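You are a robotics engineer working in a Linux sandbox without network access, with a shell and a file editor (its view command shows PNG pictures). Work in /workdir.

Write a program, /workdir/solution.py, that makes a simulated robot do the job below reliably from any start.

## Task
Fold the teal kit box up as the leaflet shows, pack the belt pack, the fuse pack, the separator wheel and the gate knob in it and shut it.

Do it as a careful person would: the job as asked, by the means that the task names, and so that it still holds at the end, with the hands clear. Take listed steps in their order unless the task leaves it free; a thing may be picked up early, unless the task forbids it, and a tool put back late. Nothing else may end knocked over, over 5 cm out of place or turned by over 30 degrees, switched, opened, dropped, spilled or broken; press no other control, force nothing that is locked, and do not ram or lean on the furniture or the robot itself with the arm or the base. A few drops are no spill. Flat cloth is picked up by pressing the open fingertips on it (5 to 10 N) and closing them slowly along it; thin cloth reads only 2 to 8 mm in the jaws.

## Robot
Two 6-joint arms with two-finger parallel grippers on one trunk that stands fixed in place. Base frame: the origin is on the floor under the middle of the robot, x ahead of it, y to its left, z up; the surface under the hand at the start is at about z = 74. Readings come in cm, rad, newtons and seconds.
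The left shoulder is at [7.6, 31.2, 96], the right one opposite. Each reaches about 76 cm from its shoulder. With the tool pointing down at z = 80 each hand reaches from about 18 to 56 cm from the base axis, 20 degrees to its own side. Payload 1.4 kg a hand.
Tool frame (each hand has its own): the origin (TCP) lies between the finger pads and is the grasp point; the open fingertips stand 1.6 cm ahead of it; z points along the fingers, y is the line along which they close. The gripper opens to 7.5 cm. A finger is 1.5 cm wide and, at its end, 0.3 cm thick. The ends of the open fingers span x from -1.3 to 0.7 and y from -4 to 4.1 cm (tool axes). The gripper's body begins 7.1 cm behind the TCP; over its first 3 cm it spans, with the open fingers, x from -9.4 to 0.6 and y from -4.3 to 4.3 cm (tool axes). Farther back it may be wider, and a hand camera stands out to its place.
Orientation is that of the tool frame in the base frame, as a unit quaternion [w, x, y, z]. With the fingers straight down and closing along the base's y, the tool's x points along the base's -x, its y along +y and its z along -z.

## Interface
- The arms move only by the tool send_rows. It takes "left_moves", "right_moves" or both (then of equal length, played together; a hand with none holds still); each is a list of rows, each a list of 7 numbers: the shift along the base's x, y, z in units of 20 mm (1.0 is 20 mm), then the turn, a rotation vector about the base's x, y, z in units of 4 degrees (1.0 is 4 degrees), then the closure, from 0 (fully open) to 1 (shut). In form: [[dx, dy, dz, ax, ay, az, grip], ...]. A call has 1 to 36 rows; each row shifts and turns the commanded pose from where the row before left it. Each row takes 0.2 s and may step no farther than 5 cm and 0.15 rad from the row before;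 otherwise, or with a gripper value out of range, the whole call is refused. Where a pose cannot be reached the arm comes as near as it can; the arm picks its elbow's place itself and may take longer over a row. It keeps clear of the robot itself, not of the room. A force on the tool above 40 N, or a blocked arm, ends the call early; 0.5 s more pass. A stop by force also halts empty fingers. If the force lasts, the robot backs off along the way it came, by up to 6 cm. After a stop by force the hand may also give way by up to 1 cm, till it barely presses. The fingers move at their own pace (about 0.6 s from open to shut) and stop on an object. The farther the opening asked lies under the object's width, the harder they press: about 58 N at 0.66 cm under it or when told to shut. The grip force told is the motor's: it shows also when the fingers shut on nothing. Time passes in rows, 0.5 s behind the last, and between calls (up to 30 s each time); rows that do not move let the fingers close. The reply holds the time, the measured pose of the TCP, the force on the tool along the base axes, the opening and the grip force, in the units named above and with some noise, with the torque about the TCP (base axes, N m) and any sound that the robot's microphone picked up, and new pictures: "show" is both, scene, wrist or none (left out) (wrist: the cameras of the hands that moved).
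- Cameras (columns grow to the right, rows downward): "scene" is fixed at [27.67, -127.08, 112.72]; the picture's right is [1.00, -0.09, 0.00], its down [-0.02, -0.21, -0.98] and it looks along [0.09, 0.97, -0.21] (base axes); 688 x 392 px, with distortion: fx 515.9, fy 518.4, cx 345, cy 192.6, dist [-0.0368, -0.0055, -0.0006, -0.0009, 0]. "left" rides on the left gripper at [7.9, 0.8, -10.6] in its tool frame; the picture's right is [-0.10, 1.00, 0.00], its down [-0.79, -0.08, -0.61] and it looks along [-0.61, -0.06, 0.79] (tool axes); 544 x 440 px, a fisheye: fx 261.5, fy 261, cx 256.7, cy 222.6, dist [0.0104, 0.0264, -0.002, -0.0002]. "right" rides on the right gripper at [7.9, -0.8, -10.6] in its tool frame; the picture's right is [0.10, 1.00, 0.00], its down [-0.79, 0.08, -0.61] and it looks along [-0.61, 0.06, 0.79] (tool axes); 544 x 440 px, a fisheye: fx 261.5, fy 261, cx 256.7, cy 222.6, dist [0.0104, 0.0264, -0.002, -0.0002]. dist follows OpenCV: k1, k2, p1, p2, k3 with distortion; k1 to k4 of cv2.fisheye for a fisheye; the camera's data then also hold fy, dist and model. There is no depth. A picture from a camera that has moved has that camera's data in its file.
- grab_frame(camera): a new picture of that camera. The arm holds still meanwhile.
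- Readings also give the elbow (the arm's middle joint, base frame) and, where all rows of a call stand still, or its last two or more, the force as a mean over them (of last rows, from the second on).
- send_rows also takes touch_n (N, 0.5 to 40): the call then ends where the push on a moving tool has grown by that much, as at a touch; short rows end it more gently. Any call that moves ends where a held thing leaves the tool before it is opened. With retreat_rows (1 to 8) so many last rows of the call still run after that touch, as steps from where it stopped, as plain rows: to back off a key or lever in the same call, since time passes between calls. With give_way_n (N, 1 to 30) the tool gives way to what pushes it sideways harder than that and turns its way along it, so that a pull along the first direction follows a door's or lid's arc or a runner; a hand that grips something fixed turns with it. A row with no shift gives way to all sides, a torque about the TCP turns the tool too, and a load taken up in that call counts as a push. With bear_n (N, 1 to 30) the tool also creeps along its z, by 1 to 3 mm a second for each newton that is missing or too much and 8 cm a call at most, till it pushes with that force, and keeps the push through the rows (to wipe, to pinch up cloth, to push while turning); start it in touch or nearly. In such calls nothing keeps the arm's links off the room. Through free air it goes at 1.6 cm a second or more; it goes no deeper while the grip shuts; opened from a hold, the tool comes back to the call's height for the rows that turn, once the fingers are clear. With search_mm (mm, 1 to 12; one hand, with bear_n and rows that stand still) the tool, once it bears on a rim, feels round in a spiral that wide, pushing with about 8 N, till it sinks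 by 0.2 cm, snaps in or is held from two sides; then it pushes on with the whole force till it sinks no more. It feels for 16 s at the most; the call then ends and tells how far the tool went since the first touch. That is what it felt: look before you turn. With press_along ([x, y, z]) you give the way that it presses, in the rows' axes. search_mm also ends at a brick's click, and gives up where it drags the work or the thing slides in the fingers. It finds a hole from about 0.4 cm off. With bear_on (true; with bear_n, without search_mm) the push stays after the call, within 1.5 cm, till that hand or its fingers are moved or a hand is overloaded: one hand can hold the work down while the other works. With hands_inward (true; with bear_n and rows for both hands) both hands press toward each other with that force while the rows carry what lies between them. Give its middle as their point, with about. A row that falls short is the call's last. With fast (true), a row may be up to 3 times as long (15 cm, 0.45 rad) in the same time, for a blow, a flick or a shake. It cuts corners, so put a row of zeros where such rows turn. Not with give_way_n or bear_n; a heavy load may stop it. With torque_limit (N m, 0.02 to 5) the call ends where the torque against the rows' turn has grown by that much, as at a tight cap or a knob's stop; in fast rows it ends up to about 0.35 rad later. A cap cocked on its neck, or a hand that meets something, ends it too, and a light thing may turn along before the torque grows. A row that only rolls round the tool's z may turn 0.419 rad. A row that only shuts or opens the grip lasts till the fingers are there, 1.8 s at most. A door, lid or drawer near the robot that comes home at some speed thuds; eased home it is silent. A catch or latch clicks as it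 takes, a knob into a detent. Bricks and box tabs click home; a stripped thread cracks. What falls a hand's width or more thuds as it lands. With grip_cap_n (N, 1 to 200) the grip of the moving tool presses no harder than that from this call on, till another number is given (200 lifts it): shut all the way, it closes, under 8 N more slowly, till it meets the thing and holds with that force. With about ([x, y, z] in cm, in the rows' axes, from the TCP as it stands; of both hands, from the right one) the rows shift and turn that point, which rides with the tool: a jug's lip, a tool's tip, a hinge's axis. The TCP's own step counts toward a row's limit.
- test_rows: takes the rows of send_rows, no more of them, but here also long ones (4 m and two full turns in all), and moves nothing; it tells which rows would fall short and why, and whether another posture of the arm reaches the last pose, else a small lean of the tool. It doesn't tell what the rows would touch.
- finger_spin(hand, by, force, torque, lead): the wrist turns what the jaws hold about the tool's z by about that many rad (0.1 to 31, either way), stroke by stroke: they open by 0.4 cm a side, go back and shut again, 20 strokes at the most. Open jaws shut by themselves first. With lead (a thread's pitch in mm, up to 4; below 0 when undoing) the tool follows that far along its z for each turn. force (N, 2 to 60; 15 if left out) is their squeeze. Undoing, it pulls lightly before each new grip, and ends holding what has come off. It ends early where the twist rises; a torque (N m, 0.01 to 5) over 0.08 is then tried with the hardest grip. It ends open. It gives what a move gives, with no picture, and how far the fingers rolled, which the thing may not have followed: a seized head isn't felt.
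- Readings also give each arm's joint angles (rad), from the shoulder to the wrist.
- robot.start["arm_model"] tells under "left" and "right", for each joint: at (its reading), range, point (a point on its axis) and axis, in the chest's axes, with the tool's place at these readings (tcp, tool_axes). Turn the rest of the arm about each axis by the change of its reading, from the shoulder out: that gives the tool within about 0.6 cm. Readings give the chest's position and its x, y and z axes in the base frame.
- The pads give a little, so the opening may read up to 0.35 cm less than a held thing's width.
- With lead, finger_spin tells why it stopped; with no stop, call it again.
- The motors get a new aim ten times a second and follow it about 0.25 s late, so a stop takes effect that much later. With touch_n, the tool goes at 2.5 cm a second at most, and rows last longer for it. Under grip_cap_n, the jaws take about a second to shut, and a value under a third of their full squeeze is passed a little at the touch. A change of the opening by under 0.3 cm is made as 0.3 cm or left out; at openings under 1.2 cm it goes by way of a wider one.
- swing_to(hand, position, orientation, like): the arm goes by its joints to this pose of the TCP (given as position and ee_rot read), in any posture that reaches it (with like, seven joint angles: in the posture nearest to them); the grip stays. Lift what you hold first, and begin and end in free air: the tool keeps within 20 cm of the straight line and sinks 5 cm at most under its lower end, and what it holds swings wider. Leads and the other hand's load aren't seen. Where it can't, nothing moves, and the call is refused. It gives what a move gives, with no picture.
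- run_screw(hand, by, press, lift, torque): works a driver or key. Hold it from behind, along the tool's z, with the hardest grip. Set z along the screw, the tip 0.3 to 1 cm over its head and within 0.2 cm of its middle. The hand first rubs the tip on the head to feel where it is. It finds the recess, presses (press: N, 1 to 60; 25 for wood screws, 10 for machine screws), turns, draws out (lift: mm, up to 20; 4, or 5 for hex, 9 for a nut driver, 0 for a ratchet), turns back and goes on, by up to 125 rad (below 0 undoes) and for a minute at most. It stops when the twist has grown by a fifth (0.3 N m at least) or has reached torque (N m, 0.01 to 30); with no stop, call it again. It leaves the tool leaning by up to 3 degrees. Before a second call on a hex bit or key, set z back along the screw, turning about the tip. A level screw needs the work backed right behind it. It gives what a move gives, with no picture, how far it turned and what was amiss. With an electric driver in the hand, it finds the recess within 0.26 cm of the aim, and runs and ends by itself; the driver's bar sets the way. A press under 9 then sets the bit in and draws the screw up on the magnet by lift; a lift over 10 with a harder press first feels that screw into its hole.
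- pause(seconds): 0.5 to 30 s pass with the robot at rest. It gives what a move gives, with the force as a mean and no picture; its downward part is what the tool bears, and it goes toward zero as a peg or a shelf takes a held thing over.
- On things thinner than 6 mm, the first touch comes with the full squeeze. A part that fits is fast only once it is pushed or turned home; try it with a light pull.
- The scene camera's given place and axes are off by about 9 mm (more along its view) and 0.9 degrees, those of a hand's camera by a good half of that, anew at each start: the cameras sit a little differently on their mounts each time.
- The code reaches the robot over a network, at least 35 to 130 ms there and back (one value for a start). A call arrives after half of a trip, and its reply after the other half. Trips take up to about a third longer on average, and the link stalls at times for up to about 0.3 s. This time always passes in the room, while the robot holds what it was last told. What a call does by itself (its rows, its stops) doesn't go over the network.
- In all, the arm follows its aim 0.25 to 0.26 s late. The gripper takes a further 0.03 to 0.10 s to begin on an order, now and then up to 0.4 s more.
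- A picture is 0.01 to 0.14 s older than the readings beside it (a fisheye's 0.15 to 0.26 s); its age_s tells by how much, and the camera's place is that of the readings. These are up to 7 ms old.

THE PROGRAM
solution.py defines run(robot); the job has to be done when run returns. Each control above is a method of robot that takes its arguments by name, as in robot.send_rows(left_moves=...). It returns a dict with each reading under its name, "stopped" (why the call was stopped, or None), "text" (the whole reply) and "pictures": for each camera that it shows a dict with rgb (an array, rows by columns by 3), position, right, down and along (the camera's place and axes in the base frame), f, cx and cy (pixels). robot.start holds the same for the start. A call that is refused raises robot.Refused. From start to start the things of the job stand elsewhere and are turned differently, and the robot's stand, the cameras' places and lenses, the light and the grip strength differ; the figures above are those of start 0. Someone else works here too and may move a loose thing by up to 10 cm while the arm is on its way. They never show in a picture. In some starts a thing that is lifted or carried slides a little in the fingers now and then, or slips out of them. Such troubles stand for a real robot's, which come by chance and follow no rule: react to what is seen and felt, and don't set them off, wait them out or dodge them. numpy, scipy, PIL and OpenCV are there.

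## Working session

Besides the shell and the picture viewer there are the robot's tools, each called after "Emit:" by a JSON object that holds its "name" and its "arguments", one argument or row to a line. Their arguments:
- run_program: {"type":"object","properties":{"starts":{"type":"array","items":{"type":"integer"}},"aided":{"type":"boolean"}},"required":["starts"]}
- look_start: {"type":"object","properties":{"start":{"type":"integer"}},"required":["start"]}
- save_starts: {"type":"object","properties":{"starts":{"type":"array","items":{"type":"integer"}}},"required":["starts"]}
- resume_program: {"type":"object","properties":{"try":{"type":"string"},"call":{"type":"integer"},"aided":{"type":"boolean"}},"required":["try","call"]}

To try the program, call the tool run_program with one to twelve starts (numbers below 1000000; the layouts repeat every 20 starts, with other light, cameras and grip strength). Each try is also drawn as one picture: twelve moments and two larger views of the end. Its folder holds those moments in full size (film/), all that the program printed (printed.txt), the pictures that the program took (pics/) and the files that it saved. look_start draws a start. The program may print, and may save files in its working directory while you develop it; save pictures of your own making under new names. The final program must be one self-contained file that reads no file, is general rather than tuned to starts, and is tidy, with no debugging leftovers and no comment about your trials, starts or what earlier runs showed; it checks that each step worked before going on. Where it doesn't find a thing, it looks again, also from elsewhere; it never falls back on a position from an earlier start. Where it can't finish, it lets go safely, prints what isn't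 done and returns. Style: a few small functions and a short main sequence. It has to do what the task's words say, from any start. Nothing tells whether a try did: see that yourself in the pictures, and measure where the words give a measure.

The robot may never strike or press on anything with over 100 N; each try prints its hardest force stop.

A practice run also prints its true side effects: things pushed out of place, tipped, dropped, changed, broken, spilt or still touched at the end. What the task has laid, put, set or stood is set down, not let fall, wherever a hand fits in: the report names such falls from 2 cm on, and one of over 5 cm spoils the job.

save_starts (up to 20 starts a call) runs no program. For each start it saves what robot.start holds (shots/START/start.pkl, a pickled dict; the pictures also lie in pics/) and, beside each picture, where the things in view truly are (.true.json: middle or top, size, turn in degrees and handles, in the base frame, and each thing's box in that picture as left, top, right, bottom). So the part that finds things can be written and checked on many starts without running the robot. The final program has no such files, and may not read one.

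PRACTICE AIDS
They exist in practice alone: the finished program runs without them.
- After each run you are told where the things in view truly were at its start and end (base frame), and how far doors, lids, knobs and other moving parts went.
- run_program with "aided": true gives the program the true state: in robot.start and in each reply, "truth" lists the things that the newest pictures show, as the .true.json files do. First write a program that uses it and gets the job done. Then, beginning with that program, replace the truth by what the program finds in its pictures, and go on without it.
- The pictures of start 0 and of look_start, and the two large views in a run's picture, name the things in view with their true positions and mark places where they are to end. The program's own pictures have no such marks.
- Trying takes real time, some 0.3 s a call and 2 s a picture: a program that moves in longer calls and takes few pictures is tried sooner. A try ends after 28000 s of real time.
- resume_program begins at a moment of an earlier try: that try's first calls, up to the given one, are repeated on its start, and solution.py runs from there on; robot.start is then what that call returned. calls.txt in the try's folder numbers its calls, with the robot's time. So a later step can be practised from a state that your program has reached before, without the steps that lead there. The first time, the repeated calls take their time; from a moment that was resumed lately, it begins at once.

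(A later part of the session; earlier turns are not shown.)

```bash
cd /workdir; sed -n 1,420p solution.py
```

```text
"""Folds the teal kit box, packs the four things in it and shuts it.

The hand cameras' pictures are matched against a model of the box. That gives its place and crease angles, and also
what the arms' readings are off by. Each crease is bent past square so that it springs back to about square, is then
measured, and is worked again if need be.
"""
import contextlib
import itertools
import re

import cv2
import numpy as np
from scipy import ndimage
from scipy.spatial.transform import Rotation

HANDS = ("left", "right")
OTHER = {"left": "right", "right": "left"}
OUTWARD = {"left": 1, "right": -1}  # each hand's own side, along y
TABLE = 74.0  # height of the bench; lengths are in cm and angles in degrees throughout
CARD = 0.15  # half the card's thickness


class Failed(Exception):
    """A step that could not be done."""


class Amiss(Failed):
    """A try that has to be broken off, and may be made again."""


# ---------------------------------------------------------------- poses (4 x 4 matrices)

X, Y, Z = np.eye(3)


def turn(axis, deg, at=(0, 0, 0)):
    """Rotation about the unit vector `axis` through the point `at`."""
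    k = np.array([[0, -axis[2], axis[1]], [axis[2], 0, -axis[0]], [-axis[1], axis[0], 0]])
    a = np.radians(deg)
    t = np.eye(4)
    t[:3, :3] += np.sin(a) * k + (1 - np.cos(a)) * k @ k
    t[:3, 3] = at - t[:3, :3] @ at
    return t


def shift(*v):
    t = np.eye(4)
    t[:3, 3] = np.hstack(v)
    return t


def twist(v):
    """Pose from a shift and a rotation vector."""
    angle = np.linalg.norm(v[3:])
    return shift(v[:3]) @ turn(v[3:] / max(angle, 1e-12), angle)


def frame(position, axes):
    t = shift(position)
    t[:3, :3] = Rotation.from_matrix(np.array(axes, float).T).as_matrix()
    return t


def apply(t, points):
    return np.asarray(points, float) @ t[:3, :3].T + t[:3, 3]


def between(a, b):
    """Shift and rotation vector that lead from pose a to pose b."""
    return np.r_[b[:3, 3] - a[:3, 3], Rotation.from_matrix(b[:3, :3] @ a[:3, :3].T).as_rotvec(degrees=True)]


def moved(a, step):
    b = twist(np.r_[0, 0, 0, step[3:]]) @ a
    b[:3, 3] = a[:3, 3] + step[:3]
    return b


inv = np.linalg.inv


def unit(v):
    return v / np.maximum(np.linalg.norm(v, axis=-1, keepdims=True), 1e-9)


def polar(radius, angle):
    return radius * np.array([np.cos(np.radians(angle)), np.sin(np.radians(angle))])


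# ---------------------------------------------------------------- the arms

JOINTS = [0, 1, 3, 4, 5, 6]
# What the readings may be off by: joint zeros, sag per N m, the arm's foot, the camera's mount.
ARM_ERRORS = np.r_[1, 2, 2, 3, 2, 2, 0.1, 0.15, 0.6, 1, 0.8, 0.5, 0.4, 0.4, 0.8, 0.1, 0.55, 0.55, 0.55, 0.6, 0.6, 0.6]
JOINT_SPRINGS = np.array([5, 5, 5, 0.175, 0.175, 0.175])  # N m for each degree that a joint is off its aim
LINK_MASSES = np.array([1.47, 0.98, 0.47, 0.4, 0.6])


class Arm:
    def __init__(self, start, hand):
        model, chest = start["arm_model"][hand], np.array(start["chest position"])
        self.zero = np.degrees(model["at"])[JOINTS]
        self.limits = np.degrees(model["range"])[JOINTS] + (2, -2)
        self.points = np.array(model["point"])[JOINTS] + chest
        self.axes = unit(np.array(model["axis"])[JOINTS])
        self.tool = frame(model["tcp"] + chest, model["tool_axes"])

    def chain(self, q):
        """Tool pose, joint places and joint axes as the robot reads them at the joint angles q."""
        t, points, axes = np.eye(4), [], []
        for axis, point, change in zip(self.axes, self.points, q - self.zero):
            points.append(apply(t, point))
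            axes.append(t[:3, :3] @ axis)
            t = t @ turn(axis, change, point)
        return t @ self.tool, np.array(points), np.array(axes)

    def error(self, q, errors):
        """The transform from the tool's read pose to its true one."""
        tool, points, axes = self.chain(q)
        weights = np.vstack([(points[1:5] + points[2:]) / 2, apply(tool, (-3.5, 0, -9))])
        torque = [0.098 * LINK_MASSES[j:] @ np.cross(weights[j:] - points[j + 1], -Z) @ axes[j + 1] for j in range(4)]
        true = self.chain(q + errors[:6] + np.r_[0, errors[6:10] * torque, 0])[0]
        foot = shift(self.points[0])
        return foot @ twist(errors[10:16]) @ inv(foot) @ true @ inv(tool)

    def lead(self, q, force):
        """The transform by which the aim has to lead the tool for it to push with this force."""
        tool, points, axes = self.chain(q)
        torque = np.cross(axes, apply(tool, (0, 0, 1.5)) - points) @ force / 100
        return self.chain(q + torque / JOINT_SPRINGS)[0] @ inv(tool)

    def solve(self, pose, q):
        """Joint angles near q for a read pose, and how far they miss it."""
        for _ in range(30):
            tool, points, axes = self.chain(q)
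            miss = between(tool, pose) * [1, 1, 1, 0.3, 0.3, 0.3]
            if np.linalg.norm(miss) < 0.02:
                break
            jacobian = np.vstack([np.radians(np.cross(axes, tool[:3, 3] - points).T), 0.3 * axes.T])
            step = np.linalg.solve(jacobian.T @ jacobian + 2e-4 * np.eye(6), jacobian.T @ miss)
            q = np.clip(q + step * min(1, 30 / np.abs(step).max()), *self.limits.T)
        return q, np.linalg.norm(miss)


# ---------------------------------------------------------------- the box
# Box frame: origin in the middle of the floor, x toward the far side wall, y toward the lid.

def both_halves(half):
    return half + [(-x, y) for x, y in half[::-1]]


def box_panels():
    """Each panel's parent, a point on its crease, the crease's axis and its outline in the flat blank."""
    panels = {
        "floor": (None, None, None, both_halves([(9.65, -8.17), (9.65, 8.17)])),
        "front": ("floor", (0, -8.17, 0), -X, both_halves([(9.65, -13.66), (9.65, -8.17)])),
        "rim": ("front", (0, -13.66, 0), -X, both_halves([(9.4, -14.34), (9.4, -13.66)])),
        "inner": ("rim", (0, -14.34, 0), -X, both_halves([(9.1, -19.6), (9.4, -14.34)])),
        "back": ("floor", (0, 8.17, 0), X, both_halves([(9.6, 8.17), (9.6, 13.66)])),
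        "lid": ("back", (0, 13.66, 0), X, both_halves([(9.24, 13.66), (9.24, 28.96)])),
        "flap": ("lid", (0, 28.96, 0), X, both_halves([(8.7, 28.96), (7.5, 33.55)])),
    }
    side = [(9.65, -7.8), (15.15, -7.8), (15.15, 7.8), (9.65, 7.8)]
    ear = [(9.95, 7.8), (14.96, 7.8), (14.96, 11.78), (14, 13.75), (9.95, 13.75)]
    wing = [(9.24, 14.2), (10.6, 14.8), (11.9, 16), (12.96, 17.6), (13.86, 19.5), (13.86, 26.4), (9.24, 28.25)]
    for name, s in (("near", -1), ("far", 1)):
        panels[name + " side"] = ("floor", (9.65 * s, 0, 0), -s * Y, [(s * x, y) for x, y in side][::s])
        panels[name + " wing"] = ("lid", (9.24 * s, 0, 0), -s * Y, [(s * x, y) for x, y in wing][::s])
        for end, e in (("front", -1), ("back", 1)):
            outline = [(s * x, e * y) for x, y in ear][::s * e]
            panels[f"{name} {end} ear"] = (name + " side", (0, 7.8 * e, 0), e * X, outline)
    return panels


PANELS = box_panels()
CREASES = list(PANELS)[1:]


def panel_poses(angles):
    """For each panel, the transform from the flat blank to the box frame."""
    poses = {"floor": np.eye(4)}
    for name in CREASES:
        parent, at, axis, _ = PANELS[name]
        poses[name] = poses[parent] @ turn(axis, angles.get(name, 0), at)
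    return poses


def hanging_on(creases):
    """The panels that these creases move."""
    children = [name for name in CREASES if PANELS[name][0] in creases]
    return [*creases, *hanging_on(children)] if children else list(creases)


def edge_samples():
    """Points along all panel edges, with outward normals, panel numbers and whether the edge is a cut one."""
    rows = []
    for number, (_, _, _, outline) in enumerate(PANELS.values()):
        for a, b in zip(np.array(outline), np.roll(outline, -1, 0)):
            length, along = np.linalg.norm(b - a), unit(b - a)
            for t in np.arange(0.35, length - 0.25, 0.5):
                p, normal = a + t * along, np.array([along[1], -along[0]])
                joined = any(cv2.pointPolygonTest(np.float32(o[3]), tuple(p + 0.03 * normal), False) > 0
                             for o in PANELS.values())
                rows.append([*p, 0, *normal, 0, number, not joined])
    rows = np.array(rows)
    return rows[:, :3], rows[:, 3:6], rows[:, 6].astype(int), rows[:, 7] > 0


EDGE_POINTS, EDGE_NORMALS, EDGE_PANEL, EDGE_CUT = edge_samples()


def edge_points(angles, inset=0):
    """The points along the panels' edges, in the box frame."""
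    poses = np.array(list(panel_poses(angles).values()))[EDGE_PANEL]
    return np.einsum("nij,nj->ni", poses[:, :3, :3], EDGE_POINTS - inset * EDGE_NORMALS) + poses[:, :3, 3]


def first_hit(poses, eye, points):
    """Where the rays from eye through points first meet the card, in units of the way to the points."""
    nearest = np.full(len(points), np.inf)
    for name, pose in poses.items():
        back = inv(pose)
        e, p = apply(back, eye), apply(back, points)
        t = e[2] / (e[2] - p[:, 2] + 1e-12)
        hit = (e + t[:, None] * (p - e))[:, :2]
        corners = np.array(PANELS[name][3])
        normals = (np.roll(corners, -1, 0) - corners)[:, ::-1] * [1, -1]
        inside = (hit @ normals.T < (corners * normals).sum(1)).all(1) & (t > 0)
        nearest[inside] = np.minimum(nearest, t)[inside]
    return nearest


# ---------------------------------------------------------------- pictures

def project(picture, points):
    """Pixels of points given in the camera's frame."""
    k = picture["dist"]
    r = np.hypot(points[..., 0], points[..., 1]) + 1e-9
    a = np.arctan2(r, points[..., 2])
    if picture["model"] == "fisheye":
        radius = a * np.polyval([k[3], k[2], k[1], k[0], 1], np.minimum(a, 1.6) ** 2)
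    else:
        a = np.tan(np.minimum(a, 1.0))
        radius = a * np.polyval([k[4], k[1], k[0], 1], a ** 2)
    return points[..., :2] * (radius / r)[..., None] * [picture["f"], picture["fy"]] + [picture["cx"], picture["cy"]]


def sample(image, pixels):
    return ndimage.map_coordinates(image, [pixels[..., 1], pixels[..., 0]], order=1)


def fingertip_pixels(images):
    """The two open fingertips, from several pictures of one hand camera: only the fingers stay dark in all."""
    value = cv2.GaussianBlur(np.max([image.max(-1) for image in images], 0).astype(np.float32), (0, 0), 0.6)
    level = (np.percentile(value[240:330, 100:420], 15) + np.percentile(value[120:200, 120:400], 10)) / 2
    dark = cv2.resize(value, None, fx=4, fy=4, interpolation=cv2.INTER_CUBIC) < level
    labels = cv2.connectedComponents(dark[:1200].astype(np.uint8))[1]
    tips = []
    for left in (440, 1160):
        strip = labels[:, left:left + 480]
        rows, columns = np.nonzero(strip == np.bincount(strip[1040:1160].ravel(), minlength=2)[1:].argmax() + 1)
        top = rows < rows.min() + 12
        tips.append([columns[top].mean() + left, rows[top].mean()])
    return (np.array(tips) - 1.5) / 4


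# ---------------------------------------------------------------- what is known of arms and box

ARM_PART = {hand: slice(22 * i, 22 * i + 22) for i, hand in enumerate(HANDS)}
BOX_PART, CREASE_PART, PLAY_PART = slice(44, 47), slice(47, 47 + len(CREASES)), slice(-6, None)
PLAY = np.r_[0.08, 0.08, 0.08, 0.2, 0.2, 0.2]  # what a single picture's pose is off by, beyond the arm's errors
WIDE_SEARCH, CLOSE_SEARCH = (40, 28, 20, 14, 9, 6, 4, 3), (20, 13, 8, 5, 3)  # pixels, in turn
SEEN_TIPS = np.array([[0.55, -3.85, 1.35], [0.55, 3.85, 1.35]])  # in the tool frame


class View:
    """A hand camera's picture with the arm's readings."""

    def __init__(self, hand, picture, readings):
        self.hand, self.picture = hand, picture
        self.q = read_joints(readings, hand)
        self.tool = read_pose(readings, hand)
        self.camera = frame(picture["position"], [picture[axis] for axis in ("right", "down", "along")])
        self.rgb = cv2.GaussianBlur(picture["rgb"].astype(np.float32), (0, 0), 0.6)
        self.chroma, self.value = self.rgb[..., 1] - self.rgb[..., 0], self.rgb.max(-1)
        self.white = np.percentile(self.value[::4, ::4], 90)


def read_joints(readings, hand):
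    return np.degrees(readings[hand + "_joint angles"])[JOINTS]


def read_pose(readings, hand):
    return frame(readings[hand + "_position"], Rotation.from_quat(np.roll(readings[hand + "_ee_rot"], -1)).as_matrix().T)


def box_at(x, y, yaw):
    return shift(x, y, TABLE + CARD) @ turn(Z, yaw)


class Belief:
    """A Kalman filter over both arms' errors, the box's place and its crease angles, fed with edges in pictures."""

    def __init__(self, start):
        self.arms = {hand: Arm(start, hand) for hand in HANDS}
        spread = np.r_[ARM_ERRORS, ARM_ERRORS, 3, 3, 5, np.full(len(CREASES), 0.1), PLAY]
        self.x, self.cov = np.zeros(len(spread)), np.diag(spread ** 2)
        self.x[BOX_PART] = 40, -5, 0
        self.loose = np.zeros(len(CREASES), bool)  # the creases that are neither flat nor locked

    @property
    def place(self):
        return self.x[BOX_PART].copy()

    def box(self, x=None):
        return box_at(*(self.x if x is None else x)[BOX_PART])

    def angles(self, x=None):
        return dict(zip(CREASES, (self.x if x is None else x)[CREASE_PART]))

    def error(self, hand, q, x=None):
        return self.arms[hand].error(q, (self.x if x is None else x)[ARM_PART[hand]])

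    def camera(self, view, x=None):
        x = self.x if x is None else x
        return self.error(view.hand, view.q, x) @ view.camera @ twist(x[ARM_PART[view.hand]][16:]) @ twist(x[PLAY_PART])

    def loosen(self, cm, deg):
        """The box may have moved by about so much, and its loose panels by a little."""
        self.cov[BOX_PART, BOX_PART] += np.diag([cm, cm, deg]) ** 2
        self.cov[CREASE_PART, CREASE_PART] += np.diag(self.loose * min(2 * deg, 3)) ** 2

    def expect(self, crease, angle, spread):
        self.reset(CREASE_PART.start + CREASES.index(crease), angle, spread)
        self.loose[CREASES.index(crease)] = spread > 1

    def reset(self, i, mean, spread):
        self.x[i], self.cov[i], self.cov[:, i] = mean, 0, 0
        self.cov[i, i] = spread ** 2

    def jacobian(self, function, x, indices):
        value = function(x)
        jacobian = np.zeros(value.shape + x.shape)
        for i in indices:
            nudged = x.copy()
            nudged[i] += 1e-3
            jacobian[..., i] = (function(nudged) - value) * 1e3
        return value, jacobian

    def solve(self, x, jacobian, residual, weight):
        """One Gauss-Newton step from x: the new mean and covariance."""
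        prior = inv(self.cov)
        cov = inv(prior + jacobian.T @ (jacobian * weight[:, None]))
        return x + cov @ (jacobian.T @ (weight * residual) + prior @ (self.x - x)), cov

    def see_fingertips(self, views):
        """Fixes where the camera sits on its hand."""
        view, part = views[0], ARM_PART[views[0].hand]
        tips = fingertip_pixels([v.picture["rgb"] for v in views]).ravel()
        mount = np.mean([inv(v.tool) @ v.camera for v in views], 0)
        x = self.x
        for _ in range(3):
            pixels, jacobian = self.jacobian(
                lambda s: project(view.picture, apply(inv(mount @ twist(s[part][16:])), SEEN_TIPS)).ravel(),
                x, range(part.start + 16, part.stop))
            x, cov = self.solve(x, jacobian, tips - pixels, np.full(4, 0.4 ** -2))
        self.x, self.cov = x, cov

    def outline(self, view, x):
        """Where the camera should see teal end: places in the blank, panel numbers, pixels and outward directions."""
        poses = panel_poses(self.angles(x))
        stack = np.array(list(poses.values()))[EDGE_PANEL]
        to_camera = inv(self.camera(view, x)) @ self.box(x)
        eye = inv(to_camera)[:3, 3]
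        points = edge_points(self.angles(x))
        normals, faces = np.einsum("nij,nj->ni", stack[:, :3, :3], EDGE_NORMALS), stack[:, :3, 2]
        sight = unit(eye - points)
        outward = np.cross(np.cross(faces, normals), sight)
        outward = unit(outward * np.sign((outward * normals).sum(1))[:, None])
        face = CARD * np.sign((np.where(EDGE_CUT[:, None], sight, outward) * faces).sum(1))[:, None]
        inner, close, outer = (np.isfinite(first_hit(poses, eye, points + d * outward)) for d in (-0.4, 0.15, 0.4))
        shown = EDGE_CUT & (first_hit(poses, eye, points + 0.05 * normals) > 0.998)
        band = 2 * CARD * (sight * normals).sum(1) / np.linalg.norm(eye - points, axis=1) * view.picture["f"]
        bare = shown & (band > 1.4) & (points[:, 2] > 1)  # the brown cut face shows, wide enough to be told from teal
        own = np.flatnonzero(~close & ~outer & (shown & inner | ~EDGE_CUT) | bare & inner)
        seen = np.r_[own, np.flatnonzero(bare & close & outer)]
        sign = np.where(np.arange(len(seen)) < len(own), 1, -1)[:, None]
        points = points[seen] + sign * (face * faces)[seen]
        pixels = project(view.picture, apply(to_camera, points))
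        normals = unit(project(view.picture, apply(to_camera, points + 0.05 * sign * outward[seen])) - pixels)
        return np.c_[EDGE_POINTS[seen] + sign * face[seen] * Z, np.ones(len(seen))], EDGE_PANEL[seen], pixels, normals

    def fit(self, view, widths, ignored=()):
        """Fits the box's outline to a picture, searching so many pixels far in turn. Changes nothing."""
        for i, spread in enumerate(PLAY):
            self.reset(i - 6, 0, spread)
        x, everything = self.x.copy(), np.arange(len(self.x))
        for width in widths:
            flat, panel, pixels, normals = self.outline(view, x)
            offset, found, due = find_edges(view, pixels, normals, width)
            counted = ~np.isin(panel, [list(PANELS).index(name) for name in ignored])
            found, due = found & counted, due & counted
            flat, panel, normals = flat[found], panel[found], normals[found]
            targets = (pixels[found] * normals).sum(1) + offset[found]

            def places(s):
                return inv(self.camera(view, s)) @ self.box(s) @ np.array(list(panel_poses(self.angles(s)).values()))

            poses, changes = self.jacobian(places, x, np.r_[everything[ARM_PART[view.hand]], everything[44:]])

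            def across(p):
                return (project(view.picture, np.einsum("nij,nj->ni", p[panel, :3], flat)) * normals).sum(1)

            now = across(poses)
            jacobian = np.array([(across(poses + 1e-3 * changes[..., i]) - now) * 1e3 for i in everything]).T
            start, scale = x, max(0.7, width / 5)
            for _ in range(4):
                residual = targets - now - jacobian @ (x - start)
                x, cov = self.solve(x, jacobian, residual, 0.5 / (scale ** 2 + residual ** 2))
        return x, cov, int((np.abs(residual) < 1.2).sum()), int(due.sum())
```

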